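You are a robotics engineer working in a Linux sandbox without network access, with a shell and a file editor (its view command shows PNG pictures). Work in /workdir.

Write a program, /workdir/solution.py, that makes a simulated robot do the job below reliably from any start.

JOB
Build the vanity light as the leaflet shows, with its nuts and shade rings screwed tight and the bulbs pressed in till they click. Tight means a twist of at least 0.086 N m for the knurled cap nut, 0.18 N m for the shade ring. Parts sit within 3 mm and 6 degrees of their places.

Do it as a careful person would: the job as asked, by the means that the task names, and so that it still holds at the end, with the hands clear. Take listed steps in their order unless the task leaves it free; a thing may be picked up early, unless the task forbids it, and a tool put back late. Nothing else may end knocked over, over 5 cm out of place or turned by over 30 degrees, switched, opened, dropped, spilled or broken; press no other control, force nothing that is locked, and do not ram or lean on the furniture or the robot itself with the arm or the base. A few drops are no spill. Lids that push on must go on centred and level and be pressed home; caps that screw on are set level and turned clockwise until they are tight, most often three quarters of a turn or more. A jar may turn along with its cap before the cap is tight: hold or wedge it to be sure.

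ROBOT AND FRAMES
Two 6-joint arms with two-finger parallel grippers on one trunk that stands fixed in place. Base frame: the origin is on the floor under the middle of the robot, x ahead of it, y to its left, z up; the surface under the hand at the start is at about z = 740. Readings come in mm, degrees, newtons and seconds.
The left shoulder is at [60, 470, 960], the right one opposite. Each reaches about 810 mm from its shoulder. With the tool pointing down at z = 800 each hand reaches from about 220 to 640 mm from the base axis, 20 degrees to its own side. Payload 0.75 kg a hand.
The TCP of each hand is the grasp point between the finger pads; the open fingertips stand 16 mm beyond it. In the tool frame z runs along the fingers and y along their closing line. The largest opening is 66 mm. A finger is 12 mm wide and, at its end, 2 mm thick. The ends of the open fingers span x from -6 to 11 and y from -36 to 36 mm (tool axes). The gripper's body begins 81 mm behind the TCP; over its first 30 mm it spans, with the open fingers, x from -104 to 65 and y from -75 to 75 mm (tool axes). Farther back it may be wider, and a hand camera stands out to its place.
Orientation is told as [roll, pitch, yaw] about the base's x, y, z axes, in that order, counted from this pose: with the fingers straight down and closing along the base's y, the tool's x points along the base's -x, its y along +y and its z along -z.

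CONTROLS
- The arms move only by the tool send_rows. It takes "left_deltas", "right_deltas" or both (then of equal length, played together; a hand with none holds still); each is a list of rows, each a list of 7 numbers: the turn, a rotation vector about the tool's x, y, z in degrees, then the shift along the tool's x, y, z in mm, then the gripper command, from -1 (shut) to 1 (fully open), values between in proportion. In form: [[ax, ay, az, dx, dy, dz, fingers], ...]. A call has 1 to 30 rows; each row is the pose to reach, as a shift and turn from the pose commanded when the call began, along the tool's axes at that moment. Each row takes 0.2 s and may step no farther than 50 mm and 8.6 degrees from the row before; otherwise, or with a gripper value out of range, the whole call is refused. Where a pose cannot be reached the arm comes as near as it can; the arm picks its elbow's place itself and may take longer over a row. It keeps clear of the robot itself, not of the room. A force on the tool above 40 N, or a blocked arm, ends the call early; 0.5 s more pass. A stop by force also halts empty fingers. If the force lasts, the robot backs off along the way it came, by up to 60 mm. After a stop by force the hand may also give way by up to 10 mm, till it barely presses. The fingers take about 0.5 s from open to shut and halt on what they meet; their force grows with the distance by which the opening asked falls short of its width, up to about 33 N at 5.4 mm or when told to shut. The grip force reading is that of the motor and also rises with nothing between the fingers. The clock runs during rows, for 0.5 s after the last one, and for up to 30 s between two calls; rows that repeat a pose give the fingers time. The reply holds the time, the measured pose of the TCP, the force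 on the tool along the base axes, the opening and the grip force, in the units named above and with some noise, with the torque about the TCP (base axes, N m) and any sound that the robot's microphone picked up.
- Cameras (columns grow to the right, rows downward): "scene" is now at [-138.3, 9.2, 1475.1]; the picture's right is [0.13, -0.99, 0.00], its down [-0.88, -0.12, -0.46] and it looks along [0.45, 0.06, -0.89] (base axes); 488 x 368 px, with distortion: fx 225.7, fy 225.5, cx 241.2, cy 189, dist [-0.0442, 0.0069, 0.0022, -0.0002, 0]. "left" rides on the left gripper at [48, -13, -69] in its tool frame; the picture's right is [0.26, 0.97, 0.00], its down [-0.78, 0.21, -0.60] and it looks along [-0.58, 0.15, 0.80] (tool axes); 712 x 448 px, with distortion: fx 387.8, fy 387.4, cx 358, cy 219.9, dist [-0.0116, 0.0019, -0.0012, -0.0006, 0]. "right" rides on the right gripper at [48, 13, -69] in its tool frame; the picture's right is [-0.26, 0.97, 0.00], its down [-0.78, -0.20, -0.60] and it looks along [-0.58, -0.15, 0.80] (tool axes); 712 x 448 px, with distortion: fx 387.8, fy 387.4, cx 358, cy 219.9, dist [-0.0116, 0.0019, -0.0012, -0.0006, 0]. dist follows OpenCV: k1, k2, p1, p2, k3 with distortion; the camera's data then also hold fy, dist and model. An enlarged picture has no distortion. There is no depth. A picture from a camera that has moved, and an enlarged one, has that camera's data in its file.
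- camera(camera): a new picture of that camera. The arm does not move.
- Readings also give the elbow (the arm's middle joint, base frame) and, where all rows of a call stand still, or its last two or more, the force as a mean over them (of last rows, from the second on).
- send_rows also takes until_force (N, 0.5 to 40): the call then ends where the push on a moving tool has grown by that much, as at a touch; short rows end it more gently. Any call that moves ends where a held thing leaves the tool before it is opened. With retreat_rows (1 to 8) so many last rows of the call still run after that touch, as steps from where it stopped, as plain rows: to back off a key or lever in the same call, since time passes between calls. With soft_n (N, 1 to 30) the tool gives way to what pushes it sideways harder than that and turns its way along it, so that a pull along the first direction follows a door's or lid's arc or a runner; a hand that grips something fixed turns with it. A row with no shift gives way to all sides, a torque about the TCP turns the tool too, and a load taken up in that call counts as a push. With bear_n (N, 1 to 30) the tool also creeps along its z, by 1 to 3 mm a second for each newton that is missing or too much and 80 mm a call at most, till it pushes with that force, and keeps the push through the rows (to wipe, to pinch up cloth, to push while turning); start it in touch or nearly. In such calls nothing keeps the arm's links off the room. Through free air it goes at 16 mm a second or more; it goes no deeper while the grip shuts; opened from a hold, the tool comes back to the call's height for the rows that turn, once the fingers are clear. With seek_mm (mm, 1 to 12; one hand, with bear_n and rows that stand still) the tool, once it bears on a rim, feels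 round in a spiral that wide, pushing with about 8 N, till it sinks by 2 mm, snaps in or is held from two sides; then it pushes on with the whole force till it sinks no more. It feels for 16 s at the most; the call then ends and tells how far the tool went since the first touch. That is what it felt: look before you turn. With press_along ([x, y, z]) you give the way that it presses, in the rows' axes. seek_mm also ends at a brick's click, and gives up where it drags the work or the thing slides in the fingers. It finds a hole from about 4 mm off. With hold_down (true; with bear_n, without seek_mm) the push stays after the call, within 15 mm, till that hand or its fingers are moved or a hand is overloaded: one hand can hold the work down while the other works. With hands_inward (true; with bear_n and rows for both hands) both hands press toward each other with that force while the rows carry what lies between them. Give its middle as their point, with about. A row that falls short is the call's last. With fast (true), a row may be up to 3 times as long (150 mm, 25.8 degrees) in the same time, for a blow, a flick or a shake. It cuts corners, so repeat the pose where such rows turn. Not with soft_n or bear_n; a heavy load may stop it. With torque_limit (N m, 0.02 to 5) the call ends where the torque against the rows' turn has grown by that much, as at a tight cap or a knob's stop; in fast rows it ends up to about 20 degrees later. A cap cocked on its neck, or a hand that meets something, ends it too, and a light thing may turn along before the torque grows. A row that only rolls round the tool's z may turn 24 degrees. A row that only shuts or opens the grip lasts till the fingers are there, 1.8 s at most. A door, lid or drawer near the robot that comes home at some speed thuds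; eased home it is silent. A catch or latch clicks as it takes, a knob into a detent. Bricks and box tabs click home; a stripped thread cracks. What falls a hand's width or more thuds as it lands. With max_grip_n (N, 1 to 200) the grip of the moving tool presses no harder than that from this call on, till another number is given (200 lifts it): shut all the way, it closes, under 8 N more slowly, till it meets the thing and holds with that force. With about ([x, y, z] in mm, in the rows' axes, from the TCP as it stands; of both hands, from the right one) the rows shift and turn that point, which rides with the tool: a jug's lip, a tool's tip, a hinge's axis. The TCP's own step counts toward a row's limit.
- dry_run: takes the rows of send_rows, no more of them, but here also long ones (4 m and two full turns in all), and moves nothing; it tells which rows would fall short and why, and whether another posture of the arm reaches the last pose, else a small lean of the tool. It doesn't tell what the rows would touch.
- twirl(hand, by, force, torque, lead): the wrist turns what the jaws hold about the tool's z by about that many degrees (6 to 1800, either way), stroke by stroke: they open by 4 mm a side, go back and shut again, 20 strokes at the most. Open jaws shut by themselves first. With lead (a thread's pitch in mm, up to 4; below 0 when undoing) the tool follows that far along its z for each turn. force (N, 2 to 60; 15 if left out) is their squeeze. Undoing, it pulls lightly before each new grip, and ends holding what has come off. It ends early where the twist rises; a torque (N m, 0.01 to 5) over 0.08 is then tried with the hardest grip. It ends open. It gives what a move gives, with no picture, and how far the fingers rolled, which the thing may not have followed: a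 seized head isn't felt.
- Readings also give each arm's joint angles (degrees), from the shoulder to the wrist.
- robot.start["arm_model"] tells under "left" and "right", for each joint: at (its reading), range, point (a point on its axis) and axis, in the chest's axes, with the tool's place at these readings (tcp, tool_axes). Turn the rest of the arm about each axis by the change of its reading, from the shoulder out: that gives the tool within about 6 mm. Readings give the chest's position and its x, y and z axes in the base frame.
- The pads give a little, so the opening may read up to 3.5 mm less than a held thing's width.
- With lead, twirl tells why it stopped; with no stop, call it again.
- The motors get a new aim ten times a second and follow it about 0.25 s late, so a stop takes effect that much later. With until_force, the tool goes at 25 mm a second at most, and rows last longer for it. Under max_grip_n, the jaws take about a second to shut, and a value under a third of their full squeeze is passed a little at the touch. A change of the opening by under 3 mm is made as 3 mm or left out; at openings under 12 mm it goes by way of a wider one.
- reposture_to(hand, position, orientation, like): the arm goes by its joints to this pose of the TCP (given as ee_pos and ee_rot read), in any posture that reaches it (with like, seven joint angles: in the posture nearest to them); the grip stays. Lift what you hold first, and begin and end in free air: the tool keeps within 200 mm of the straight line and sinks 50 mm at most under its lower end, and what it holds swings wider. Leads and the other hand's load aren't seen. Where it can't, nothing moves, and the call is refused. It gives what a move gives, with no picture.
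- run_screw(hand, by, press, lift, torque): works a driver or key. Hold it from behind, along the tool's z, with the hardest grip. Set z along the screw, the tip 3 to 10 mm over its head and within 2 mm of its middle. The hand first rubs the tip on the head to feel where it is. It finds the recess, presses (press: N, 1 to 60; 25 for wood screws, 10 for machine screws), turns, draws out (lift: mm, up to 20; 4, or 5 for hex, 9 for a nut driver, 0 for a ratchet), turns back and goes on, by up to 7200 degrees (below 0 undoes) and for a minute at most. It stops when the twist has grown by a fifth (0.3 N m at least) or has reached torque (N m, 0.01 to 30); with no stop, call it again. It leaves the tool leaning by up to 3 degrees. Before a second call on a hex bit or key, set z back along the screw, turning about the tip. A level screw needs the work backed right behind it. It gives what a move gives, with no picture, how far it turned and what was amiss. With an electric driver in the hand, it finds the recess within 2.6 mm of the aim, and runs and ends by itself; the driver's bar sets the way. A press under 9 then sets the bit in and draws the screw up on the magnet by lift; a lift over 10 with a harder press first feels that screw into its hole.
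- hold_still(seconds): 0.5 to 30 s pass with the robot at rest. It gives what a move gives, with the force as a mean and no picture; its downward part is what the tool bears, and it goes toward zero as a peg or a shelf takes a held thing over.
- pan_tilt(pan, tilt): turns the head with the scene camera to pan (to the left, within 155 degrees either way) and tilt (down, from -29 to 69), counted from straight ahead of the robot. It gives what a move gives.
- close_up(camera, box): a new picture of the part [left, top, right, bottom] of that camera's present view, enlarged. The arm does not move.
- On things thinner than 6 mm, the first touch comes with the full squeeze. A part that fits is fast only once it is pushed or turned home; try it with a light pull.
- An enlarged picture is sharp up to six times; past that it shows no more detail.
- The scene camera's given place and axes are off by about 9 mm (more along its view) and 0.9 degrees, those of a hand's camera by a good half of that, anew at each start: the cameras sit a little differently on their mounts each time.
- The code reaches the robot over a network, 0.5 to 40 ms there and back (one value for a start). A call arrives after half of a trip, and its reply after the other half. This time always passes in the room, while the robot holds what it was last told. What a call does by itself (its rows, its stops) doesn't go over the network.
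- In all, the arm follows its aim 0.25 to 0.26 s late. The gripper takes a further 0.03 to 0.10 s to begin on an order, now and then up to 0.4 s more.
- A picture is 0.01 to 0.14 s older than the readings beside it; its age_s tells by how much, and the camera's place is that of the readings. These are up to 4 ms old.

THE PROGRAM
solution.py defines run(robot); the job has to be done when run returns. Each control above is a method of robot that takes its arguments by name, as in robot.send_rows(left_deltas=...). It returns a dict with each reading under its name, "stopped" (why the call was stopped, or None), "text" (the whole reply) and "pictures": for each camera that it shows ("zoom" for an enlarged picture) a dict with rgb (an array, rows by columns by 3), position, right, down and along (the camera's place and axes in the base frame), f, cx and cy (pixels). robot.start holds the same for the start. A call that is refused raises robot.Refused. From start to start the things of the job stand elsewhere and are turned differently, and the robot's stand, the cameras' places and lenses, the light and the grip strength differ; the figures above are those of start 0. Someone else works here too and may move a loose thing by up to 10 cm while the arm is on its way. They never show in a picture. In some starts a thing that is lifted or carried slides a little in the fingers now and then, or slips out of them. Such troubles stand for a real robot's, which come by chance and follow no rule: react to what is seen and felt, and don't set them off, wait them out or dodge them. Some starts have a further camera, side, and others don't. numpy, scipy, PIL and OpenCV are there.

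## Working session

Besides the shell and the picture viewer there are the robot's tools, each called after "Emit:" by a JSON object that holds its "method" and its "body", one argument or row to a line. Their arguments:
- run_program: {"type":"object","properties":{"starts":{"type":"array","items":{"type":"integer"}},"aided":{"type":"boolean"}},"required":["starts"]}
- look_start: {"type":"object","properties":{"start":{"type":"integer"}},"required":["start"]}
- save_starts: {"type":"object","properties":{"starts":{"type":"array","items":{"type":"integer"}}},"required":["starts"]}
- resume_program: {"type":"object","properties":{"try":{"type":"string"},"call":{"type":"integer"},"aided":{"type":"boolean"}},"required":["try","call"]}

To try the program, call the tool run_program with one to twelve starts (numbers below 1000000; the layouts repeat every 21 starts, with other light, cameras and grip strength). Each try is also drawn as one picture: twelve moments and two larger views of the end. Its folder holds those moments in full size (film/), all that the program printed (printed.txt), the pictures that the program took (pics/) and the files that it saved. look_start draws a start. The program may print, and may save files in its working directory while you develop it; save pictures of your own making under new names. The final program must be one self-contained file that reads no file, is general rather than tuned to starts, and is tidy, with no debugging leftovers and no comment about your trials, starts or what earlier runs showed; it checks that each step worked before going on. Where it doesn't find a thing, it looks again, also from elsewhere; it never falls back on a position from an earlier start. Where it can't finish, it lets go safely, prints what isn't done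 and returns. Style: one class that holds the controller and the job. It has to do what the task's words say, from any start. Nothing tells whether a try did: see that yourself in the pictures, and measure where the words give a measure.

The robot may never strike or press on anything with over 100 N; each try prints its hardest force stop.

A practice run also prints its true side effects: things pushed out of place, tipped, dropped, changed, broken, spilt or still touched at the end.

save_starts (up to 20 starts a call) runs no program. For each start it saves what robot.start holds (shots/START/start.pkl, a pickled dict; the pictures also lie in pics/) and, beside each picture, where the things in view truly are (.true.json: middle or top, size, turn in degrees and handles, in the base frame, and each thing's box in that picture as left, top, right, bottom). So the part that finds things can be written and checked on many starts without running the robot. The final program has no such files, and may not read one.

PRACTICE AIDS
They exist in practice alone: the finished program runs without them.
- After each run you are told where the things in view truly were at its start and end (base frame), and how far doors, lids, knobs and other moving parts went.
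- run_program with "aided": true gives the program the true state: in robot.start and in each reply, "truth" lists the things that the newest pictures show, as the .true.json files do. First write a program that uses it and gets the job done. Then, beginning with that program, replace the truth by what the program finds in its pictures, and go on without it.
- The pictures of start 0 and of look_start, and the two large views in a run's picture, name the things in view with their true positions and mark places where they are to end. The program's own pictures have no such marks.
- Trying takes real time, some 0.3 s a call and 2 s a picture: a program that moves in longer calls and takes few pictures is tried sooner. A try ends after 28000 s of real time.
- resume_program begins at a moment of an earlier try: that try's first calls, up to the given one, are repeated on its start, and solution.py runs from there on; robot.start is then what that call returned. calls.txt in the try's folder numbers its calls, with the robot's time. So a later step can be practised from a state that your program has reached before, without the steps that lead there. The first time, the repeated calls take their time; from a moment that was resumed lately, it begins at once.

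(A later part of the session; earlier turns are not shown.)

```bash
cd /workdir; cat src/look.py src/survey.py
```

```text
    # ------------------------------------------------------------ looking

    def snap(self, arm, box=None):
        """A picture from the hand, or an enlarged part of it."""
        if box is None:
            view = view_of(self.robot.camera(camera=arm.name)["pictures"][arm.name])
        else:
            view = view_of(self.robot.close_up(camera=arm.name, box=[float(v) for v in box])["pictures"]["zoom"])
        view.arm, view.q, view.gap, view.enlarged = arm, arm.q, arm.gap, box is not None
        return self.placed(view)

    def placed(self, view):
        """Gives a view its camera's pose and what blocks it, by the present calibration."""
        view.tool = self.tool(view.arm, view.q)
        view.T = view.tool @ view.arm.mount
        view.screens = [(solid, view.tool) for solid in finger_screens(view.gap)]
        return view

    def find_mount(self, arm, views):
        """Finds how the camera sits on the hand from where the fingers show. They are what stays dark in all views."""
        rgb = np.max([view.rgb for view in views], 0)
        still = [Record(**{**vars(view), "T": pose(), "screens": []}) for view in views]
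        blend = Record(**{**vars(still[0]), "image": smoothed(np.minimum(rgb, 2 * np.percentile(rgb, 10) + 20))})
        solids = [(solid, inverse(camera_mount(arm.side))) for solid in fingers(views[0].gap)]
        starts = [(score, pose(place + np.r_[shift * (90 + place[2]) / blend.f, 0]))
                  for place in box_points((-3, 3), (-3, 3), (-27, 27), 1.5) * [5, 5, 1]
                  for score,
                  shift in scored_shifts(blend, edges_of(blend, [(s, shifted(T, place)) for s, T in solids]), 24, 1)]
        fits = [fit_body([blend], solids, T, spread_of(6, 0.6), reaches=(14, 8, 4, 2), prior=pose())
                for _, T in sorted(starts, key=lambda start: -start[0])[:12]]
        fit = fit_body(still, solids, max(fits, key=lambda f: f.score).T, spread_of(5, 0.5), reaches=(4, 2, 2),
                       prior=pose())
        arm.mount = camera_mount(arm.side) @ inverse(fit.T)
        return fit.score

    def pose_of(self, part):
        """Where a part is: on the fixture, in a hand or by itself."""
        arm = next((arm for arm in self.arms if arm.held and arm.held.part is part), None)
        return self.tool(arm) @ arm.held.T if arm else self.fixture @ part.T if part.slot else part.T

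    def landmarks(self):
        """The solids that show the fixture's place, in its frame; how far each can be trusted, since some parts
        sit with play; and the loose parts that hide them."""
        marks, trust, screens = list(FIXTURE), [1.0] * len(FIXTURE), []
        for part in self.parts:
            if part.slot:
                shows = part.slot.done and part.kind not in ("bar", "cup")
                marks.append((SHAPES[part.kind] if shows else blank(SHAPES[part.kind]), part.T))
                trust.append(1.0 if part.kind in THREADS else 0.12)
            else:
                screens.append((SHAPES[part.kind], self.pose_of(part)))
        return marks, np.array(trust), screens

    def fit_fixture(self, view, guesses, spread, radius):
        """The best fit of the fixture within radius pixels of any guessed pose, or None if it is out of sight."""
        marks, trust, screens = self.landmarks()
        starts = []
        for T in guesses:
            edges = edges_of(view, [(shape, T @ P) for shape, P in marks], screens + view.screens, 7)
            if len(edges.X) >= 25:
                middle, share = edges.X.mean(0), min(1, len(edges.X) / 200) ** 0.3
                starts += [(score * share,
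                            shifted(T, on_level(view, project(view, middle) + shift, middle[2]) - middle), T)
                           for score, shift in (scored_shifts(view, edges, radius, 2) if radius > 16 else [(1, 0)])]
        fits = [fit_body([view], marks, start, spread, screens, (12, 8, 4, 2), T, trust)
                for _, start, T in sorted(starts, key=lambda start: -start[0])[:4]]
        return max(fits, key=lambda fit: fit.score * min(1, fit.count / 200) ** 0.3, default=None)

    def sight_fixture(self, view, least=25, score=0.38):
        """Fits the fixture where it is expected, or else round about, and learns from that. Tells whether it
        was there, or None if too little of it is in sight."""
        J, scatter = self.sighting_model(view)
        spread = 3 * (J @ self.doubt @ J.T + scatter)
        edges = edges_of(view, [(shape, self.fixture @ T) for shape, T in FIXTURE], view.screens, 10)
        rows = normal_rows(view, edges, self.fixture[:3, 3])
        radius = min(2 * math.sqrt(((rows @ spread) * rows).sum(1).max(initial=0)), 70)
        yaws = (0, -0.05, 0.05) if spread[5, 5] > 0.04 ** 2 else (0,)
        fit = self.fit_fixture(view, [moved(self.fixture, [0, 0, 0, 0, 0, yaw]) for yaw in yaws], spread, radius)
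        if fit is None or fit.count < least:
            self.note('    fixture hidden')  #dbg
            return None
        if fit.score < 0.58:
            guesses = [shifted(self.fixture, shift) for shift in box_points((-18, 18), (-24, 24), (0, 0), 6)]
            other = self.fit_fixture(view, guesses, spread + spread_of([6, 6, 3], 1), 22)
            fit = other if other and other.score > fit.score + 0.1 and other.count > max(least, 0.6
                                                                                         * fit.count) else fit
        if fit.score < (max(score, 0.5) if self.surprise(view, fit) > 16 else score):
            self.note('    fixture not seen %.2f n%d' % (fit.score, fit.count))  #dbg
            self.unsettle_arm(view.arm, 0.2)
            return False
        self.calibrate(view, fit)
        return True

    def fit_part(self, view, kind, guesses, spread, slack, screens=(), tries=3):
        """The best fit of a part to a view, from the likeliest of the guessed poses and their shifts by up to slack mm."""
        shape, starts, screens = SHAPES[kind], [], list(screens)

        def merit(score, count, T):
            """A nut looks much alike from both ends, so the way of the first guess is favoured."""
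            if kind != "nut":
                return score * count ** 0.15
            return score * count ** 0.3 * (1.08 if T[:3, 2] @ guesses[0][:3, 2] > 0.8 else 1)

        for T in guesses:
            middle = carry(T, shape.middle)
            edges, scale = edges_of(view, [(shape, T)], screens + view.screens), carry(inverse(view.T),
                                                                                       middle)[2] / view.f[0]
            for score, shift in scored_shifts(view, edges, slack / scale, 2) if len(edges.X) > 10 else []:
                starts.append((merit(score, len(edges.X), T), pose(middle + view.T[:3, :2] @ shift * scale, T),
                               pose(middle, T)))
        fits = [fit_body([view], [(shape, pose(-shape.middle))], start, spread, screens, (8, 5, 3, 2), prior)
                for _, start, prior in sorted(starts, key=lambda start: -start[0])[:tries]]
        fit = max(fits, key=lambda fit: merit(fit.score, fit.count, fit.T),
                  default=Record(T=guesses[0] @ pose(shape.middle), score=0.0, count=0))
        fit.T = fit.T @ pose(-shape.middle)
        return self.judged(fit, view, kind, screens)

    @staticmethod
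    def judged(fit, view, kind, screens):
        """Gives a fit its worth, which also counts its colour and how much of the part shows."""
        shape = SHAPES[kind]
        fit.kind, fit.view, fit.place = kind, view, carry(fit.T, shape.middle)
        step = 5 * max(np.linalg.norm(fit.place - view.T[:3, 3]) - 0.5 * min(shape.size, 100), 40) / view.f[0]
        fit.share = fit.count / len(outline(shape, carry(inverse(fit.T), view.T[:3, 3]), step)[0])
        colour, (low, high) = colour_of(view, shape, fit.T,
                                        screens + view.screens), np.transpose([*COLOURS[kind], (-0.9, 9)])
        odd = np.linalg.norm(colour - np.clip(colour, low, high))
        near = np.linalg.norm(fit.place - view.T[:3, 3]) < 220
        shown = min(1, fit.share / (0.45 if kind in ("bar", "nut") else 0.65) * (1 + 0.3 * near))
        fit.worth = fit.score * shown ** 0.6 / (1 + (odd / (0.9 if near else 0.3)) ** 2)
        return fit

    def sight_load(self, view):
        """Measures how the part lies in the fingers. If that is not nearly as it was thought, the way has to be planned anew."""
        held = view.arm.held
        kind, was, by_side = held.part.kind, held.T, held.part.kind in ("gasket", "shade")
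        axes = np.kron(np.eye(2), view.tool[:3, :3])
        spread = axes @ spread_of([2.5, 1.0 + 3 * by_side, 2.5], [2.5 + 2.5 * by_side, 5, 2.5]) @ axes.T
        rolls, fits = np.arange(-2, 3) * 0.12 if by_side else (0,), []
        for swings, slack in ((0, 6), (2, 6), (7, 14)):
            guesses = [view.tool @ pose([3, 0, 12], turn([a, 0.15 * b, 0])) @ pose([-3, 0, -12]) @ was
                       for a in rolls for b in range(-swings, swings + 1)]
            fits.append(self.fit_part(view, kind, guesses, spread, slack, tries=5))
            if swings and fits[-1].score > 0.55:
                break
        fit = max(fits, key=lambda fit: fit.score - 0.004 * degrees_between(fit.T[:3, 2], (view.tool @ was)[:3, 2]))
        self.note('    load %.2f n%d' % (fit.score, fit.count), difference(inverse(view.tool) @ fit.T, held.T) * D6, 'at', (inverse(view.tool) @ fit.T)[:3, 3], 'gap', view.gap)  #dbg
        if fit.score > 0.35:
            held.T = inverse(view.tool) @ fit.T
        if fit.score <= 0.35 or degrees_between(was[:3, 2], held.T[:3, 2]) > 10:
            held.misses += 1
            raise Hitch(f"the {kind} lies otherwise in the fingers")

    def sight_post(self, view, slot):
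        """The best fit of a slot's part to its post, and its height there. A gasket may hang on the socket's edge,
        and the bar by one end."""
        spec = KINDS[slot.kind]
        guesses = [pose([0, slot.y, z]) for z in np.arange(spec.seat, spec.entry + 1, 5)]
        if slot.kind == "gasket":
            guesses += [pose([0, slot.y, 72.5], turn(tilt * R[:, 0])) for tilt in (0.38, 0.68)
                        for R in spins(2, np.arange(12) * math.pi / 6)]
        elif slot.kind == "bar":
            guesses += [pose([0, 0, 35], spins(0, tilt)) for tilt in (-0.09, 0.09)]
        fit = self.fit_part(view, slot.kind, [self.fixture @ T for T in guesses], spread_of([1.5, 1.5, 4], [4, 4, 1]),
                            3,
                            self.in_the_way(self.standing(slot.part)), 20 if slot.kind == "bar" else 3)
        fit.height = fit.T[2, 3] - MAT
        self.note('    seat %.2f %.2f n%d' % (fit.worth, fit.score, fit.count), (inverse(self.fixture) @ fit.T)[:3, 3] - [0, slot.y, 0], 'tilt %.1f' % degrees_between(fit.T[:3, 2], UP), 'want', spec.seat)  #dbg
        return fit

    # ------------------------------------------------------------ finding the things

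    def find_fixture(self, views):
        """Finds the fixture with no knowledge of its place, and calibrates the arms that see it."""
        guesses = [pose([x, y, MAT], spins(2, yaw)) for x in (430, 510) for y in range(-100, 501, 75)
                   for yaw in (-0.06, 0, 0.06)]
        fits = [(self.fit_fixture(view, guesses, spread_of(25, 4), 45), view) for view in views]
        fits = sorted(((fit, view) for fit, view in fits if fit),
                      key=lambda pair: -pair[0].score * min(1, pair[0].count / 300) ** 0.5)
        if not fits or fits[0][0].score < 0.5 or fits[0][0].count < 150:
            raise Hitch("the fixture was not found")
        fit, view = fits[0]
        self.fixture = self.mat = pose([*fit.T[:2, 3], MAT], spins(2, rotvec(fit.T)[2]))
        self.calibrate(view, fit)
        for _, view in fits[1:]:
            self.sight_fixture(self.placed(view), least=100)

    def past_mat(self, place):
        """How far a place lies beyond the mat's nearest edge (below zero on the mat), and the way out there."""
        x, y, _ = carry(inverse(self.mat), place)
        (x0, x1), (y0, y1) = MAT_SIDES
        beyond = [x - x1, y - y1, x0 - x, y0 - y]
        return max(beyond), self.mat[:3, :3] @ spins(2, np.argmax(beyond) * math.pi / 2)[:, 0]

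    def on_table(self, places, margin=-8.0):
        """Which places lie on the part of the table that is not behind the leaflet."""
        own = carry(inverse(self.mat), places)
        return inside(own, TABLE_SIDES, margin) & ~inside(own, LEAFLET_SIDES, -margin)

    def past_peg(self, place):
        """The level way to a place from the nearest of the gaskets' pegs."""
        return min(((place - carry(self.mat, T[:3, 3])) * [1, 1, 0] for shape, T in ON_MAT if shape is PEG),
                   key=np.linalg.norm)

    def rests(self, kind, place, slack):
        """The ways in which a part may rest with its middle (a bulb's globe) within slack of a place."""
        beyond, out = self.past_mat(place)
        foot, shape = np.r_[place[:2], MAT if beyond < 0 else TABLE], SHAPES[kind]
        if kind == "bar":
            return [pose(foot, self.mat[:3, :3] @ spins(2, yaw)) for yaw in np.radians([0, -5, 5, -10, 10])]
        if kind == "bulb":
            return [lying(kind, foot, heading) for heading in np.arange(24) * math.pi / 12]
        poses, radius = [pose(foot)], shape.P[1, 0]
        aside = self.past_peg(place)
        if kind == "gasket" and np.linalg.norm(aside) < 40 + slack:
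            leaning = [pose(foot + UP * z, turn(np.cross(UP, unit(aside)) * tilt))
                       for z, tilt in ((9.5, 0.4), (4.5, 0.2))]
            return leaning + (poses if np.linalg.norm(aside) > 12 + slack else [pose(foot + UP * 8)])
        if kind == "nut":
            return poses + [lying(kind, foot, heading) for heading in np.arange(8) * math.pi / 4]
        if -6 - slack < beyond < radius + 6 + slack:
            tilt = math.atan2(MAT - TABLE, radius + np.clip(beyond, 0.2 * radius, 0.8 * radius))
            R = turn(np.cross(UP, out) * tilt)
            poses.append(pose([*(place - R @ shape.middle)[:2], TABLE + radius * math.sin(tilt)], R))
        return poses

    def in_the_way(self, parts):
        """The solids of the fixture, of the stands and of these parts."""
        return ([(shape, self.fixture @ T) for shape, T in FIXTURE]
                + [(shape, self.mat @ T) for shape, T in ON_MAT if shape is STAND]
                + [(SHAPES[part.kind], self.pose_of(part)) for part in parts])

    def open_ground(self, view, screens):
        """A copy of a view whose edge maps hold only what shows on the open table, and a mask of that."""
        maps = view_maps(view)
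        uv = np.stack(np.meshgrid(*(np.arange(0, n, 4.0) for n in view.size)), -1)
        X = on_level(view, uv, MAT + 4).reshape(-1, 3)
        free = self.on_table(X, 0.0) & (carry(inverse(view.T), X)[:, 2] > 0)
        for shape, T in screens + view.screens:
            free[free] = ~hides(shape, carry(inverse(T), X[free]), carry(inverse(T), view.T[:3, 3]))
        free = cv2.erode(cv2.resize(free.reshape(uv.shape[:2]).astype(np.uint8), maps.shape[:0:-1]),
                         np.ones((3, 3), np.uint8)) > 0
        return Record(**{**vars(view), "maps": np.where(free, maps, np.float32(0.25)), "free": free})

    def glimpses(self, view, kind):
        """Where a view of the open ground may show a part of this kind: pairs of score and place."""
        shape, found, r = BALL if kind == "bulb" else SHAPES[kind], [], 44
        busy = cv2.boxFilter((view.maps.max(0) > 0.6).astype(np.float32), -1, (r + 8, r + 8), normalize=False)
        for v in range(r, view.size[1], 2 * r - 6):
            for u in range(r, view.size[0], 2 * r - 6):
                place = on_level(view, [u, v], MAT + 10)
                if busy[v // 2, u // 2] < 12 or not self.on_table(place, 60.0):
                    continue
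                poses = self.rests(kind, place, 1.4 * r * np.linalg.norm(place - view.T[:3, 3]) / view.f[0])
                for T in poses[:1] if kind in ("nut", "bulb") else poses:
                    middle = carry(T, shape.middle)
                    edges = edges_of(view, [(shape, T)])
                    if len(edges.X) > (120 if kind == "bar" else 12):
                        found += [(score, on_level(view, project(view, middle) + shift, middle[2]))
                                  for score, shift in scored_shifts(view, edges, r, 2) if score > 0.45]
        return found

    def sightings(self, grounds, kind, screens):
        """The likeliest parts of a kind in views of the open ground, each judged by all views that show it."""
        glimpses = sorted(((score, place, view) for view in grounds for score, place in self.glimpses(view, kind)),
                          key=lambda g: -g[0])
        tried, fits = [], []
        for _, place, view in glimpses:
            if len(tried) < 26 and sum(np.linalg.norm((place - other)[:2]) < 16 for other in tried) < 2:
                tried.append(place)
                fits.append(self.fit_part(view, kind, self.rests(kind, place, 10), self.spread_at_rest(kind, place), 8,
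                                          screens))
        best = []
        for fit in sorted(fits, key=lambda fit: -fit.worth):
            if fit.worth > 0.45 and all(np.linalg.norm(fit.place - other.place) > 16 for other in best):
                best.append(fit)
        return [self.cross_checked(fit, grounds, self.spread_at_rest(kind, fit.place), screens) for fit in best]

    def cross_checked(self, fit, views, spread, screens):
        """The best fit of a part in all views that show its place, judged by them all and by what has misled before."""
        kind, alike = fit.kind, [fit]
        for view in views:
            if view is not fit.view and len(edges_of(view, [(SHAPES[kind], fit.T)],
                                                     screens + view.screens).X) > 0.3 * fit.count:
                alike.append(self.fit_part(view, kind, [fit.T], spread, 15, screens, tries=2))
        mean = np.average([other.score for other in alike], weights=[other.share ** 2 + 1e-6 for other in alike])
        fit = max(alike, key=lambda other: other.worth)
        fit.worth *= (mean / max(fit.score, 0.01)) ** (1.5 if kind == "bar" else 0.5)
        fit.worth *= 0.8 ** sum(kind == other and np.linalg.norm(place - fit.place) < 20
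                                for other, place in self.phantoms)
        return fit

    def find_fallen(self, kind, views, near):
        """Looks round a place for a part that has come to lie askew, on its side or on other things."""
        screens, heights = self.in_the_way(self.standing()), self.relief(self.standing()).tight
        views = [unexplained(self.placed(view), screens) for view in views if view.enlarged == (kind == "nut")]

        def novelty(view, T, slack, screens=()):
            seen = carry(inverse(view.T), T[:3, 3])
            edges = edges_of(view, [(SHAPES[kind], T)],
                             screens) if (abs(pixels(view, seen) / view.size - 0.5) < 0.5).all() else None
            return scored_shifts(view, edges, slack * view.f[0] / seen[2],
                                 1)[0][0] if edges and len(edges.X) > 12 else 0.0

        places, fits = near + box_points((-160, 160), (-160, 160), (0, 0), 16), []
        places = places[self.on_table(places)]
        for topple in (0, *TOPPLES.get(kind, ())):
            starts = [(novelty(view, T, 8), view, T) for T in fallen(kind, places, heights, topple) for view in views]
            fits += [self.fit_part(view, kind, [T], ASKEW, 8, screens, 2)
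                     for _, view, T in sorted(starts, key=lambda start: -start[0])[:25 if topple else 40]]
        fits = [self.cross_checked(fit, views, ASKEW, screens) for fit in sorted(fits, key=lambda fit: -fit.worth)[:8]]
        for fit in sorted(fits, key=lambda fit: -fit.worth):
            self.note('  fallen', kind, fit.place, '%.2f %.2f' % (fit.worth, fit.score), 'new %.2f' % novelty(fit.view, fit.T, 0, screens + fit.view.screens), 'tilt %.0f' % degrees_between(fit.T[:3, 2], UP))  #dbg
            if fit.worth > (0.5 if fit.score > 0.75 else 0.6) and novelty(fit.view, fit.T, 0,
                                                                          screens + fit.view.screens) > 0.5:
                return self.add_part(kind, fit.T, askew=True)

    def missing(self, kind):
        return len(KINDS[kind].posts) - sum(part.kind == kind for part in self.parts)

    def add_part(self, kind, T, askew=False):
        self.parts.append(Record(kind=kind, T=T, askew=askew, slot=None, failed=[], waits=0))
        return self.parts[-1]

    def take_stock(self, views, least):
        """Finds missing parts in views of the table, the larger ones first, if their worth is at least that."""
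        for kinds in (("bar", "shade"), ("cup", "gasket", "ring"), ("bulb",), ("nut",)):
            screens, kinds = self.in_the_way(self.standing()), [kind for kind in kinds if self.missing(kind)]
            grounds = [self.open_ground(view, screens)
                       for view in views if kinds and view.enlarged == (kinds == ["nut"])]
            fits = [fit for kind in kinds for fit in self.sightings(grounds, kind, screens) if self.on_table(fit.place)]
            for fit in sorted(fits, key=lambda fit: -fit.worth):
                apart = all(np.linalg.norm((carry(part.T, SHAPES[part.kind].middle) - fit.place)[:2])
                            > 0.6 * (min(SHAPES[part.kind].size, 40) + min(SHAPES[fit.kind].size, 40))
                            for part in self.parts if not part.slot)
                if apart and fit.worth > (0.5 if self.missing(fit.kind) else 0.62): self.note('  stock', fit.kind, fit.place.round(), '%.2f %.2f' % (fit.worth, fit.score), 'tilt %.0f' % degrees_between(fit.T[:3, 2], UP), '' if self.missing(fit.kind) else 'SPARE')  #dbg
                if self.missing(fit.kind) and fit.worth > least and apart:
                    self.add_part(fit.kind, fit.T)

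    def forget(self, part, phantom=False):
        """Strikes off a part that is not where it was thought to be. A phantom may never have been there,
        so only the first two of a kind draw the search to their places."""
        entry = (part.kind, carry(self.pose_of(part), SHAPES[part.kind].middle))
        self.lost.append(part.kind)
        if not phantom or sum(kind == part.kind for kind, _ in self.phantoms) < 2:
            self.last_seen.append(entry)
        if phantom:
            self.phantoms.append(entry)
        self.parts = [other for other in self.parts if other is not part]
        if part.slot:
            part.slot.part, part.slot.done = None, False

    def viewpoint(self, arm, place, twist=0.0):
        """A pose from which the hand's camera has a place and what is round it in view."""
        out = (place - arm.shoulder) * [1, 1, 0]
        position = arm.shoulder + unit(out) * np.clip(np.linalg.norm(out) - 100, 220, 490) + UP * 40
        return pose(position, spins(2, math.atan2(out[1], out[0]) + twist) @ DOWN)

    def nearest_arm(self, place):
        return min(self.arms, key=lambda arm: np.linalg.norm(place - arm.shoulder))

    def survey(self):
        """Both hands sweep the table with their cameras, to find the cameras' mounts, the fixture and the parts."""
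        views, (x, z) = [], next(self.survey_lines)
        for ys in ((700, -340), (450, -200), (200, -80)):
            stops = [(arm, pose([x, y, z], spins(2, math.radians(-15 * arm.side)) @ DOWN))
                     for arm, y in zip(self.arms, ys)]
            if all(arm.sure for arm in self.arms):
                self.follow(*[(arm, self.straight(arm, T)) for arm, T in stops])
            for arm, T in stops:
                if not arm.sure:
                    self.jump(arm, T)
            views += [self.snap(arm, box) for arm in self.arms for box in (None,) + TILES]
        whole = [view for view in views if not view.enlarged]
        for arm in self.arms:
            score = self.find_mount(arm, [view for view in whole if view.arm is arm])
            self.note('mount %.2f' % score)  #dbg
            if score < 0.45:
                raise Hitch("the fingers were not found in the hand's pictures")
        self.find_fixture([self.placed(view) for view in whole])
        for arm in self.arms:
            if not arm.error.any():
                self.look_at_fixture(arm)
        self.take_stock([self.placed(view) for view in views], 0.55)

    def look_at_fixture(self, arm):
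        """Looks for the fixture from above, where it is expected and then all round, from one viewpoint after another."""
        points = [self.viewpoint(arm, carry(self.fixture, [0, y, 0]), twist) for y in (-140, 0, 140)
                  for twist in (0, -0.6, 0.6)]
        for T in sorted(points, key=lambda T: self.blur(arm, T, self.fixture[:3, 3]))[:4]:
            self.fly(arm, T, None if arm.held else OPENING)
            view = self.snap(arm)
            if self.sight_fixture(view, least=80, score=0.5):
                return
            guesses = [moved(self.fixture, [x, y, 0, 0, 0, yaw]) for x in (-70, 0, 70) for y in (-70, 0, 70)
                       for yaw in np.arange(-3, 4) * 0.07]
            fit = self.fit_fixture(view, guesses, spread_of([25, 25, 5], [2, 2, 4]), 60)
            if fit and fit.score > 0.5 and fit.count > 120:
                return self.calibrate(view, fit)
        raise Hitch("the fixture was not found")

    def search_stops(self, kind):
        """The places to look at for a missing part, each with a twist of the hand: first, from three sides,
        where such parts were lost, and then all over the table."""
        nears = []
        for other, place in reversed(self.last_seen):
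            if other == kind and all(np.linalg.norm((place - near)[:2]) > 80 for near in nears):
                nears.append(place)
        places = sorted(carry(self.mat, box_points((-110, 170), (-600, 600), (0, 0), 280)),
                        key=lambda place: np.linalg.norm(place - (nears or [self.mat[:3, 3]])[0]))
        return [(near, twist) for near in nears[:3] for twist in (0, 0.7, -0.7)] + [(place, 0) for place in places]

    def search(self, kind):
        """Looks for a missing part from one viewpoint after another."""
        views, count = [], self.missing(kind)
        if not count:
            return
        for place, twist in self.search_stops(kind):
            arm = self.nearest_arm(place)
            self.note('SEARCH', kind, place, twist)  #dbg
            self.fly(arm, self.viewpoint(arm, place, twist), OPENING)
            fresh = [self.snap(arm, box) for box in (None,) + TILES * (kind == "nut")]
            self.sight_fixture(fresh[0], least=100)
            views += fresh
            self.take_stock([self.placed(view) for view in fresh], 0.66)
            for slot in self.slots:
                if slot.kind == kind and not slot.part and self.missing(kind) == count and self.is_due(kind):
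                    if max(self.sight_post(view, slot).worth for view in fresh) > 0.6:
                        self.mount(self.add_part(kind, None), slot)
            if twist < 0 and self.missing(kind) == count:
                self.find_fallen(kind, views[-3 * len(fresh):], place)
            if self.missing(kind) < count:
                return
        self.take_stock(views, 0.52)
        if self.missing(kind) == count:
            raise Hitch(f"a {kind} was not found")

    def is_due(self, kind):
        return kind == next(slot.kind for slot in self.slots if not slot.done)

    def spread_at_rest(self, kind, place, shift=10.0):
        """How far a resting part's pose may be from a guess."""
        edge = -15 < self.past_mat(place)[0] < 40 and kind != "bar"
        tilt = 7 if edge or kind == "bulb" else 1.5
        return spread_of([shift, shift, 4 if edge else 2.5], [tilt, tilt, 4 if kind == "bar" else 15])
```

```bash
cd /workdir; cat src/plan.py
```

```text
    # ------------------------------------------------------------ planning

    def standing(self, without=None):
        """The parts that are in no hand."""
        return [part for part in self.parts if part is not without
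                and not any(arm.held and arm.held.part is part for arm in self.arms)]

    def relief(self, parts):
        """Height maps of the table with these parts: one with room for the fingers, one with room for the hand."""
        solids = self.in_the_way(parts) + [(shape, self.mat @ T) for shape, T in ON_MAT if shape is PEG]
        heights = np.full(MAP_SIZE, TABLE, np.float32)
        (front, back), width = LEAFLET_SIDES
        leaflet = [(((x, back), width), MAT + 1.8 * (x - front)) for x in range(front, back - 20, 8)]
        for (xs, ys), z in [(MAT_SIDES, MAT), (WALL_SIDES, WALL_TOP)] + leaflet:
            corners = carry(self.mat, [(xs[i], ys[j], 0) for i, j in ((0, 0), (0, 1), (1, 1), (1, 0))])
            cv2.fillConvexPoly(heights, np.column_stack(cells(corners)[::-1]).astype(np.int32), z)
        (x0, y0), (x1, y1) = np.transpose(cells(np.transpose(TRUNK_SIDES)))
        heights[x0:x1, y0:y1] = TRUNK_TOP
        for shape, T in solids:
            if not hasattr(shape, "skin"):
                shape.skin = skin(shape, 3.5)
            X = carry(T, shape.skin)
            np.maximum.at(heights, cells(X), X[:, 2])
        tight, wide = (cv2.dilate(heights, cv2.getStructuringElement(cv2.MORPH_ELLIPSE, (n, n))) for n in (5, 13))
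        return Record(tight=tight, wide=wide)

    def effort(self, arm, poses, opening, ground):
        """How awkward it is for the arm to take the tool through poses (an array: steps, choices, 4, 4).
        The first step is where the work is done. Postures on the way to which the arm was blocked are shunned."""
        q, distance = self.joints(arm, poses)
        able = ((q > LIMITS[0])
                & (q < LIMITS[1])).all((0, -1)) & (distance < REACH).all(0) & (np.ptp(q[..., 5], axis=0) < 1)
        shunned = sum(np.maximum(1 - abs(q[:, able] - other).max(-1) / 0.7, 0).max(0, initial=0)
                      for other in arm.blocked)
        q, distance, poses = q[0, able], distance[:, able], poses[:, able]
        touch = np.maximum(overlap(ground.tight, poses, finger_points(opening)), 0).max(0, initial=0)
        knock = np.maximum(overlap(ground.wide, poses, BODY) + 8, 0).max(0, initial=0)
        lean = np.degrees(np.arccos(np.clip(-poses[0, :, 2, 2], -1, 1)))
        cost = np.full(able.shape, np.inf)
        cost[able] = (np.maximum(distance[0] - 530, 0) ** 2 / 400 + np.maximum(distance.max(0) - 575, 0) / 6
                      + (lean / 28) ** 2
                      + np.maximum(0.6 - q[:, 4], 0) * 10 + 0.7 * abs(q[:, 3]) + 0.25 * abs(q[:, 5])
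                      + np.maximum(abs(q[:, 5]) - 2.6, 0) * 10
                      + np.where(touch < 14, touch, 4 * touch) + 0.7 * knock + np.maximum(knock - 10, 0) * 3
                      + np.maximum(260 - distance.min(0, initial=260), 0) / 4 + 8 * shunned)
        return cost

    def stances(self, arm, kind, P, grips, ground, rises=None):
        """For each grip, the cost of the best way to hold a part at P, and the part's pose spun for that way.
        The hand comes along its fingers; with rises, it also comes down from those heights."""
        angles = np.radians(np.arange(0, 360, 180 if kind == "bar" else 10))
        spun = np.array([P @ pose(R=R) for R in spins(2, angles)])
        T = (spun[:, None] @ np.array([grip.T for grip in grips])).reshape(-1, 4, 4)
        steps = [T, backed(T, 25), backed(T, STAND_OFF)] + [pose(UP * rise) @ T for rise in rises or ()]
        cost = self.effort(arm, np.array(steps), grips[0].opening, ground).reshape(len(angles), -1)
        return cost.min(0), spun[cost.argmin(0)]

    def slot_options(self, arm, kind, grips, ground):
        spec, options = KINDS[kind], []
        tilt = pose(R=spins(1, math.radians(spec.tilt)))
        for slot in self.slots:
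            if slot.kind == kind and slot.part is None:
                cost, poses = self.stances(arm, kind, self.fixture @ pose([0, slot.y, spec.rest]),
                                           [regrip(grip, tilt @ grip.T) for grip in grips], ground,
                                           [spec.entry - spec.rest + 25])
                options.append(Record(cost=1.3 * cost, poses=poses @ tilt, slot=slot))
        return options

    def resting_places(self, kind, arms, ground, lie=False):
        """Free places within reach of these arms, as poses of a part that stands or lies there."""
        X, room = [], []
        for sides, level in [(MAT_SIDES, MAT)] + [(BESIDE_MAT, TABLE)] * (kind == "bulb"):
            X.append(carry(self.mat, box_points(*sides, (level - MAT,) * 2, 12)))
            room.append(cv2.distanceTransform((abs(ground.tight - level) < 2).astype(np.uint8), cv2.DIST_L2,
                                              5)[cells(X[-1])] * CELL)
        X, room = np.concatenate(X), np.concatenate(room) - {"bulb": 45, "bar": 100}.get(kind, SHAPES[kind].size)
        if kind == "bulb":
            room = np.minimum(room, (carry(inverse(self.mat), X)[:, 0] - TABLE_SIDES[0][0] - 90) / 2)
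        far = np.array([np.linalg.norm((X - arm.shoulder)[:, :2], axis=1) for arm in arms])
        cost = (np.maximum(abs(far - 400) - 90, 0) ** 2).sum(0) / 2000 + np.maximum(30 - room, 0) / 4 + 1e3 * (room < 6)
        places = []
        while len(places) < (2 if lie else 4) and cost.min() < 100:
            places.append(X[np.argmin(cost)])
            cost[np.linalg.norm(X - places[-1], axis=1) < 50] = np.inf
        if lie:
            return [lying(kind, place, heading) for place in places for heading in np.arange(8) * math.pi / 4]
        return [pose(place, self.mat) for place in places]

    def relay_options(self, arm, kind, grips, ground):
        """Places where the arm can put a part down so that it, or the other arm, takes it from there to a slot."""
        options, own = [], KINDS[kind].grips
        lie = kind == "bulb" or kind == "nut" and min(lean_of(grip.T) for grip in grips) > 74
        tips = np.array([pose() if lie else tipped(kind, grip) for grip in grips])
        grips = [regrip(grip, tip @ grip.T) for tip, grip in zip(tips, grips)]
        for taker in self.arms:
            onward = np.min([option.cost for option in self.slot_options(taker, kind, own, ground)],
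                            0) + [g.cost for g in own]
            useful = [grip for grip, cost in zip(own, onward) if cost < 40]
            for P in self.resting_places(kind, (arm, taker), ground, lie) if useful else ():
                then = (self.stances(taker, kind, P, useful, ground)[0] + onward[onward < 40]).min()
                if then < 60:
                    cost, poses = self.stances(arm, kind, P, grips, ground, [30])
                    options.append(Record(cost=cost + then + RELAY_COST, poses=poses @ tips, slot=None))
        return options

    def righting_options(self, arm, kind, grips, ground):
        """Where a part that is held upside down can be put: on its edge, to be taken from its top next,
        or else as it is, to be taken more from the side."""
        own, options = [grip for grip in KINDS[kind].grips if lean_of(grip.T) < 60], []
        places = [(P, self.stances(arm, kind, P, own, ground)[0].min())
                  for P in self.resting_places(kind, [arm], ground, True)]
        for P, then in places + [(P @ UPENDED[kind], 45) for P in self.resting_places(kind, [arm], ground)]:
            cost, poses = self.stances(arm, kind, P, grips, ground, [30])
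            options.append(Record(cost=cost + then, poses=poses, slot=None))
        return options

    def cheapest(self, arm, part, grips, before, early, beat=np.inf):
        """The best grip and goal, given what each grip has cost before: a slot, or else a place on the way.
        A part that is taken early goes to another place, which stays in reach when the shades are on."""
        ghosts = [Record(kind=part.kind, T=part.T, slot=None)] + SHADES_ON * (part.kind in ("ring", "bulb"))
        ground = self.relief(self.standing(part) + ghosts * early)
        chosen = np.flatnonzero(before < before.min() + 20)
        grips, before = [grips[k] for k in chosen], before[chosen]
        options = [] if early or grips[0].squashes else self.slot_options(arm, part.kind, grips, ground)
        if part.kind in UPENDED and min(lean_of(grip.T) for grip in grips) > 90:
            options = self.righting_options(arm, part.kind, grips, ground)
        elif before.min() + RELAY_COST + 2 < min([beat] + [(option.cost + before).min() for option in options]):
            options += self.relay_options(arm, part.kind, grips, ground)
        if not options:
            return Record(cost=np.inf)
        option = min(options, key=lambda option: (option.cost + before).min())
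        k = np.argmin(option.cost + before)
        return Record(cost=option.cost[k] + before[k], grip=chosen[k], goal=option.poses[k], slot=option.slot)

    def grips_for(self, part):
        threaded = part.kind == "gasket" and (part.T[2, 3] > MAT + 25
                                              or np.linalg.norm(self.past_peg(part.T[:3, 3])) < 46)
        grips = RIM_GRIPS if threaded else KINDS[part.kind].grips
        return [regrip(grip, UPENDED[part.kind] @ grip.T)
                for grip in grips] if part.kind in UPENDED and part.T[2, 2] < -0.3 else grips

    def grip_costs(self, arm, part, ground):
        grips = self.grips_for(part)
        cost, poses = self.stances(arm, part.kind, part.T, grips, ground)
        return cost + [grip.cost + 3 * part.failed.count(k) + 2 * len(part.failed)
                       for k, grip in enumerate(grips)], poses

    def plan_pick(self, parts, early):
        """Which of these parts to take next, with which arm and how."""
        choices, best = [], Record(cost=np.inf, part=parts[0])
        for part in parts:
            ground = self.relief(self.standing(part))
            choices += [(arm, part, *self.grip_costs(arm, part, ground)) for arm in self.arms]
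        for arm, part, cost, poses in sorted(choices, key=lambda choice: choice[2].min()):
            if cost.min() < best.cost:
                way = self.cheapest(arm, part, self.grips_for(part), cost, early, best.cost)
                if way.cost < best.cost:
                    best = Record(cost=way.cost, arm=arm, part=part, grip=way.grip, P=poses[way.grip], way=way)
        return best

    def cost_among(self, part, others):
        """The cost of the best grip on a part among these others."""
        ground = self.relief([other for other in others if other is not part])
        return min(self.grip_costs(arm, part, ground)[0].min() for arm in self.arms)

    def shut_in(self):
        """The loose rings that would be much harder to take once the shades are on."""
        later = [part for part in self.parts if part.kind != "shade"] + SHADES_ON
        return [ring for ring in self.loose("ring")
                if self.cost_among(ring, later) > self.cost_among(ring, self.parts) + RELAY_COST]

    def blockers(self, part):
        """The loose parts without which this one would be much easier to take."""
        now = self.cost_among(part, self.parts)
        near = [other for other in self.standing(part) if not other.slot
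                and np.linalg.norm(other.T[:3, 3] - part.T[:3, 3]) < 220]
        return [one for one in near
                if self.cost_among(part, [other for other in self.parts if other is not one]) < now - 25]

    def perched(self):
        """The bulbs whose globes lie so near the mat's edge that they may roll off it."""
        return [bulb for bulb in self.loose("bulb") if not bulb.failed
                and -28 < self.past_mat(carry(bulb.T, UP * GLOBE))[0] < 8]

    def loose(self, kind):
        return [part for part in self.parts if part.kind == kind and not part.slot]

    def blur(self, arm, T, point):
        """How far off a point of the fixture may be after a look from the tool pose T."""
        marks, trust, _ = self.landmarks()
        screens = [(SHAPES[part.kind], part.T) for part in self.standing() if not part.slot]
        screens += [(solid, T) for solid in finger_screens(arm.gap)]
        if arm.held:
            screens.append((SHAPES[arm.held.part.kind], T @ arm.held.T))
        view = Record(**{**vars(arm.lens), "T": T @ arm.mount})
        edges = edges_of(view, [(shape, self.fixture @ P) for shape, P in marks], screens, 10)
        rows = normal_rows(view, edges, point)
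        doubt = np.linalg.inv(rows.T * trust[edges.owner] @ rows / 8 + np.linalg.inv(spread_of(2, 0.5)))
        return math.sqrt(doubt[0, 0] + doubt[1, 1])

    def lookout(self, arm, hover, slot):
        """A pose near the one over a post, from which the post's place can be told best."""
        post, ground = carry(self.fixture, [0, slot.y, KINDS[slot.kind].entry]), self.relief(self.standing())
        sideways = [np.zeros(3)] + [spins(2, k * math.pi / 4)[:, 0] * way for way in (45, 90) for k in range(8)]
        best = (np.inf, shifted(hover, UP * 30))
        for shift in [side + UP * rise for side in sideways for rise in (25, 55)]:
            way = np.array([shifted(hover, shift * [t, t, 1]) for t in (1, 0.5, 0)])
            cost = self.effort(arm, way[:, None], arm.gap, ground)[0] / 30 + np.linalg.norm(shift) / 250
            if cost < best[0] and overlap(ground.tight, way @ arm.held.T, skin(SHAPES[slot.kind], 12)).max() < -10:
                best = min(best, (cost + self.blur(arm, way[0], post), way[0]), key=lambda pair: pair[0])
        return best[1]

    def over_post(self, slot, height):
        """An arm, and a pose for it with the fingertips at that height of a post and the last joint's axis
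        through the post there, as upright as the reach allows."""
        point = carry(self.fixture, [0, slot.y, height])
        arm = self.nearest_arm(point)
        bearing = math.atan2(*(point - arm.shoulder)[1::-1])
        for lean in np.radians(np.arange(0, 25, 0.5)):
            T = pose(point, spins(2, bearing) @ spins(1, -lean)
                     @ DOWN) @ pose([0, 0, -FINGERTIP]) @ moved(pose(), arm.error[12:])
            if self.joints(arm, T)[1] < 590:
                return arm, T
        raise Hitch("the fixture is out of reach")
```

```bash
cd /workdir; sed -n 1,250p src/work.py
```

```text
    # ------------------------------------------------------------ taking and putting down

    def sight_part(self, arm, part, P):
        """Measures a loose part from close by. Returns its pose, spun as nearly like P as can be.
        A cup shows which end is up; a ring does not."""
        view, kind = self.snap(arm), part.kind
        self.sight_fixture(view, least=120)
        place = carry(P, (BALL if kind == "bulb" else SHAPES[kind]).middle)
        slides = kind == "bar" and not part.askew
        guesses = [P @ pose([0, y, 0]) for y in range(-160, 161, 20)] if slides else [P] + self.rests(kind, place, 12)
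        spread = ASKEW if part.askew else self.spread_at_rest(kind, place)
        screens = self.in_the_way(self.standing(part))
        fit = self.fit_part(view, kind, guesses, spread, 18, screens, tries=5)
        if kind == "cup":
            fit = max(fit, self.fit_part(view, kind, [fit.T @ UPENDED[kind]], spread, 8, screens),
                      key=lambda end: end.score + 0.05 * (end.T[:3, 2] @ P[:3, 2] > 0))
        elif kind == "ring" and fit.T[:3, 2] @ P[:3, 2] < -0.5:
            fit.T = fit.T @ UPENDED[kind]
        self.note('    part %.2f %.2f n%d' % (fit.worth, fit.score, fit.count), difference(fit.T, P)[:3], 'axis', fit.T[:3, 2], 'z %.1f' % fit.T[2, 3])  #dbg
        if fit.worth < 0.42:
            self.forget(part, phantom=True)
            raise Hitch(f"the {kind} is not where it was")
        part.T = fit.T
        return fit.T if kind == "bar" else pose(fit.T[:3, 3], swing(P[:3, 2], fit.T[:3, 2]) @ P[:3, :3])

    def pick(self, parts, early=False):
        """Takes the handiest of these parts, or first what is in its way. If it lies otherwise than was thought,
        the grip is planned anew."""
        for _ in range(4):
            plan = self.plan_pick(parts, early)
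            blockers = self.blockers(plan.part) if plan.cost > 40 and not early and plan.part.waits < 2 else []
            if blockers:
                plan.part.waits += 1
                return self.pick(blockers, early=True)
            if plan.cost > 150:
                self.forget(plan.part, phantom=True)
                raise Hitch(f"no {plan.part.kind} can be reached")
            arm, part, grip = plan.arm, plan.part, self.grips_for(plan.part)[plan.grip]
            self.note('PICK', part.kind, arm.name, 'cost %.1f' % plan.cost, 'grip', plan.grip, plan.P[:3, 3], self.told(arm, plan.P @ grip.T), 'to', plan.way.slot.y if plan.way.slot else plan.way.goal[:2, 3])  #dbg
            self.fly(arm, backed(plan.P @ grip.T, STAND_OFF), grip.opening)
            P, parts = self.sight_part(arm, part, plan.P), [part]
            if degrees_between(P[:3, 2], plan.P[:3, 2]) < 8 and np.linalg.norm(P[:3, 3] - plan.P[:3, 3]) < 20:
                break
        part.failed.append(plan.grip)
        self.take(arm, part, P, grip, early)
        part.failed.pop()

    def take(self, arm, part, P, grip, early):
        """Goes on to a part at the pose P, grips it and lifts it."""
        T = P @ grip.T
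        q, distance = self.joints(arm, T)
        if distance > REACH + 3 or abs(q - np.clip(q, *LIMITS)).max() > 0.03:
            raise Hitch(f"the {part.kind} is out of reach")
        above = shifted(T, UP * 2.5 * grip.squashes)
        self.go(arm, backed(T, 32), above, pace=0.25)
        self.settle(arm, above, [3, 0, FINGERTIP], 1.3 if grip.squashes else 2.2)
        if grip.squashes:
            self.sink_to(arm, T[2, 3])
        self.grip(arm, 0, free=False, max_grip_n=200)
        self.note('    gap', arm.gap, 'high %.1f' % (self.tool(arm)[2, 3] - T[2, 3]))  #dbg
        if not grip.gaps[0] < arm.gap < grip.gaps[1]:
            self.let_go(arm, grip.opening)
            raise Hitch(f"the fingers missed the {part.kind}")
        held = inverse(self.tool(arm)) @ P
        held = shifted(held, [0, -(held @ grip.T @ pose([3, 0, FINGERTIP]))[1, 3], 0])
        if not grip.squashes or self.ease_up(arm, held[:3, 3]):
            arm.held = Record(part=part, T=held, grip=grip, early=early, misses=0, doubts=0)
            self.go(arm, self.tool(arm, self.raised(arm, self.tool(arm), 25)), pace=0.3, free=False, max_grip_n=200)
        if not arm.held or self.tool(arm)[2, 3] < T[2, 3] + 12:
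            self.let_go(arm, grip.opening)
            raise Hitch(f"the {part.kind} does not come up")

    def sink_to(self, arm, height):
        """Lowers the tool the last few millimetres to a height."""
        for _ in range(3):
            above = self.tool(arm)[2, 3] - height
            if above > 1.2:
                self.go(arm, shifted(self.tool(arm), -UP * above), pace=0.2, free=False)

    def ease_up(self, arm, point):
        """Lifts a gasket off its peg or socket in small steps of the shoulder, while the wrist keeps it from rubbing there.
        It collapses as it comes free: the fingers need time to follow, and must not clamp the peg then.
        Tells whether it came up."""
        start, shoulder = carry(self.tool(arm), point), arm.q[1]
        for count in range(1, 17):
            gone = carry(self.tool(arm), point) - start
            self.note('      ease', gone, arm.gap)  #dbg
            if gone[2] > (10.5 if arm.gap < 45 else 24):
                return True
            q = arm.q + self.wrist_step(arm, point, -gone, np.eye(6)[1] * -EASE * (1 if gone[2] > 0.5 else 0.4))
            q[1] = shoulder - count * EASE
            self.follow((arm, [(q, None)]), free=False, max_grip_n=200 if arm.gap > 45 else 7)
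        return False

    def let_go(self, arm, opening):
        """Opens the fingers and draws them back."""
        arm.held = None
        if arm.opening != opening:
            self.grip(arm, opening, free=False)
        T = self.tool(arm)
        self.go(arm, backed(T, 20), self.tool(arm, self.raised(arm, backed(T, STAND_OFF), 1)), pace=0.6)

    def deliver(self, arm):
        """Takes the held part to its post, or to a place from which it can be taken there."""
        held = arm.held
        way = self.cheapest(arm, held.part, [regrip(held.grip, inverse(held.T))], np.zeros(1), held.early)
        if way.cost > 150 or held.misses > 3:
            way = self.way_down(arm)
        self.note('DELIVER', held.part.kind, 'cost %.1f' % way.cost, way.slot.y if way.slot else way.goal[:2, 3], self.told(arm, way.goal @ inverse(held.T)))  #dbg
        if way.slot:
            self.insert(arm, way.slot, inverse(self.fixture) @ way.goal)
        else:
            self.put_down(arm, way.goal)

    def way_down(self, arm):
        """A free place for the held part that needs the least turn of the hand."""
        kind, P = arm.held.part.kind, self.pose_of(arm.held.part)
        ground = self.relief(self.standing())
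        places = self.resting_places(kind, [arm], ground) if kind != "bulb" else []
        places += [T @ UPENDED[kind] for T in places] if kind in UPENDED else []
        places += self.resting_places(kind, [arm], ground, True) if kind in TOPPLES else []
        if not places:
            raise Hitch(f"there is no room for the {kind}")
        goal = min(places, key=lambda T: degrees_between(T[:3, 2], P[:3, 2]))
        return Record(cost=0, slot=None, goal=pose(goal[:3, 3], swing(P[:3, 2], goal[:3, 2]) @ P[:3, :3]))

    def put_down(self, arm, goal):
        held = arm.held
        self.fly(arm, shifted(goal, UP * 25) @ inverse(held.T))
        view = self.snap(arm)
        if held.misses < 6 and not held.grip.squashes:
            self.sight_load(view)
        self.sight_fixture(view, least=120)
        T = goal @ inverse(held.T)
        T = shifted(T, UP * max(MAT + 4 - carry(T, finger_points(arm.gap))[:, 2].min(), 0))
        self.go(arm, shifted(T, UP * 6), shifted(T, UP * -1.5), pace=0.3, free=False)
        self.note('    put down', difference(self.pose_of(held.part), goal) * D6)  #dbg
        P = self.pose_of(held.part)
        held.part.T = pose([*P[:2, 3], MAT],
                           swing(P[:3, 2], UP) @ P[:3, :3]) if goal[2, 2] > 0.8 else pose([*P[:2, 3], goal[2, 3]], goal)
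        held.part.askew = False
        self.let_go(arm, held.grip.opening)

    # ------------------------------------------------------------ mounting

    def insert(self, arm, slot, spun):
        """Lowers the held part onto its post and lets go."""
        spec, held = KINDS[slot.kind], arm.held

        def at(height):
            return self.fixture @ pose([11 * spun[0, 2], slot.y + 11 * spun[1, 2], height], spun) @ inverse(held.T)

        self.fly(arm, self.lookout(arm, at(spec.entry + 4), slot))
        view = self.snap(arm)
        self.sight_load(view)
        seen = self.sight_fixture(view)
        if not seen and held.doubts < (1 if seen is None else 3):
            held.doubts += 1
            arm.blocked.append(arm.q)
            return self.look_at_fixture(arm)
        hover = at(spec.entry + 3.5)
        self.go(arm, pose([*hover[:2, 3], max(view.tool[2, 3] - 10, hover[2, 3] + 12)], hover), hover, pace=0.6)
        self.settle(arm, hover, held.T[:3, 3], 0.6 if slot.kind == "nut" else 1.0)
        slot.clicks = self.clicks
        height = self.hook_on(arm, at) if slot.kind == "gasket" else self.lower(arm, at, spec)
        self.unsettle_fixture(0.7, 0.15)
        if height > spec.caught:
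            held.misses += 1
            self.go(arm, at(spec.entry + 15), pace=0.4)
            raise Hitch(f"the {slot.kind} did not go onto its post")
        self.mount(held.part, slot, spun)
        if slot.kind == "gasket":
            inward = shifted(self.tool(arm), unit(self.pose_of(held.part)[:3, 2] * [1, 1, 0]) * 3 + UP * 2)
            arm.held = None
            self.grip(arm, held.grip.opening, free=False)
            self.go(arm, inward, pace=0.2, free=False)
        self.let_go(arm, held.grip.opening)
        slot.done = spec.top is not None and height < spec.seat + 3.5

    def hook_on(self, arm, at):
        """A gasket that is lowered blindly catches on the socket's edge. So it comes tipped, its low side is drawn
        against the socket, from where it falls home if the inner finger is clear. Returns the height of its foot."""
        rest, part = MAT + SOCKET_TOP + 2.5 - carry(at(0), finger_points(arm.gap))[:, 2].min(), arm.held.part
        goal = at(rest) @ arm.held.T
        self.go(arm, at(rest), pace=0.2, free=False)
        if self.pose_of(part)[2, 3] > goal[2, 3] + 1.5:
            self.sink_to(arm, at(rest)[2, 3] + 0.5)
        self.note('    tipped', (inverse(self.fixture) @ self.pose_of(part))[:3, 3], 'gap', arm.gap, 'tips %.1f' % (carry(self.tool(arm), finger_points(arm.gap))[:, 2].min() - MAT))  #dbg
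        draw = goal[:3, 3] - 20 * goal[:3, 2] - self.pose_of(part)[:3, 3]
        self.follow((arm, [(arm.q + self.wrist_step(arm, arm.held.T[:3, 3], draw), None)]), free=False)
        self.note('    drawn', (inverse(self.fixture) @ self.pose_of(part))[:3, 3], 'gap', arm.gap)  #dbg
        return self.pose_of(part)[2, 3] - MAT

    def check_seat(self, slot):
        """Looks whether a part that was let go above its seat has fallen home, and pushes it down if not.
        One that will not go, like a gasket that hangs steeply or a bar that is cocked, is to be taken off again."""
        spec, arm = KINDS[slot.kind], self.nearest_arm(carry(self.fixture, [0, slot.y, 0]))
        if slot.tries or np.linalg.norm(self.tool(arm)[:3, 3] - carry(self.fixture, [0, slot.y, 130])) > 70:
            arm = self.take_post(slot, SOCKET_TOP + 12, OPENING, (0, 90, 45, -45)[slot.tries % 4], 0)[0]
        else:
            slot.tries += 1
        view = self.snap(arm)
        self.sight_fixture(view)
        fit = self.sight_post(view, slot)
        seen = fit.worth > 0.48 or (fit.worth > 0.3 and fit.score > 0.75 if slot.kind == "gasket" else fit.score > 0.45)
        slot.done = seen and fit.height < spec.seat + 5
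        if slot.done:
            return
        jammed = seen and degrees_between(fit.T[:3, 2], UP) > {"bar": 3.5, "gasket": 31}.get(slot.kind, 90)
        if slot.tries < 7 and not jammed and (seen or slot.kind != "gasket"):
            return self.push_home(slot, fit.T[:3, 2] * [1, 1, 0])
        if seen:
            self.unmount(slot, fit.T)
        elif slot.tries > 3:
            self.forget(slot.part)
        raise Hitch(f"the {slot.kind} is not seen on its seat")

    def mount(self, part, slot, spun=None):
        """Notes that a part is on its post, though not yet home."""
        part.T = pose([0, slot.y, getattr(KINDS[slot.kind], "seat" if slot.kind == "gasket" else "rest")],
                      spun if slot.kind == "bar" else None)
        part.slot, slot.part, slot.turned, slot.snug, slot.tries = slot, part, 0.0, False, 0

    @staticmethod
    def unmount(slot, T):
        """Notes that a part lies at the pose T on its post, and has to be taken off again."""
        slot.part.T, slot.part.askew, slot.part.slot = T, True, None
        slot.part = None

    def lower(self, arm, at, spec):
        """Lowers the held part in steps, as long as it follows, and feels for the way where it has stuck.
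        Returns the height of its foot, or that of the post if it has come down beside it."""
        for goal in [level for level in (spec.entry - 6, spec.entry - 16) if level > spec.rest + 2] + [spec.rest - 1]:
            self.go(arm, at(goal), pace=0.25, free=False)
            height = goal + self.tool(arm)[2, 3] - at(goal)[2, 3]
            self.note('    lower to %.1f: %.1f' % (goal, height), (inverse(self.fixture) @ self.pose_of(arm.held.part))[:2, 3], self.reply[arm.name + '_force'])  #dbg
            if height > goal + 3.5 or self.reply["stopped"]:
                break
        if height > spec.caught and (arm.held.misses or height < spec.entry + 1.5):
            self.follow((arm, [(None, None)] * 3), free=False, bear_n=4, seek_mm=3,
                        press_along=(-self.tool(arm)[2, :3]).tolist())
            *beside, height = carry(inverse(at(0) @ arm.held.T), self.pose_of(arm.held.part)[:3, 3])
            height = height if math.hypot(*beside) < 8.5 else spec.entry
            self.note('    sought %.1f' % height, (inverse(self.fixture) @ self.pose_of(arm.held.part))[:2, 3])  #dbg
            if spec.rest + 4 < height < spec.entry - 12:
                self.go(arm, shifted(self.tool(arm), UP * (spec.rest - height)), pace=0.25, free=False)
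                height = self.pose_of(arm.held.part)[2, 3] - MAT
        return height
```

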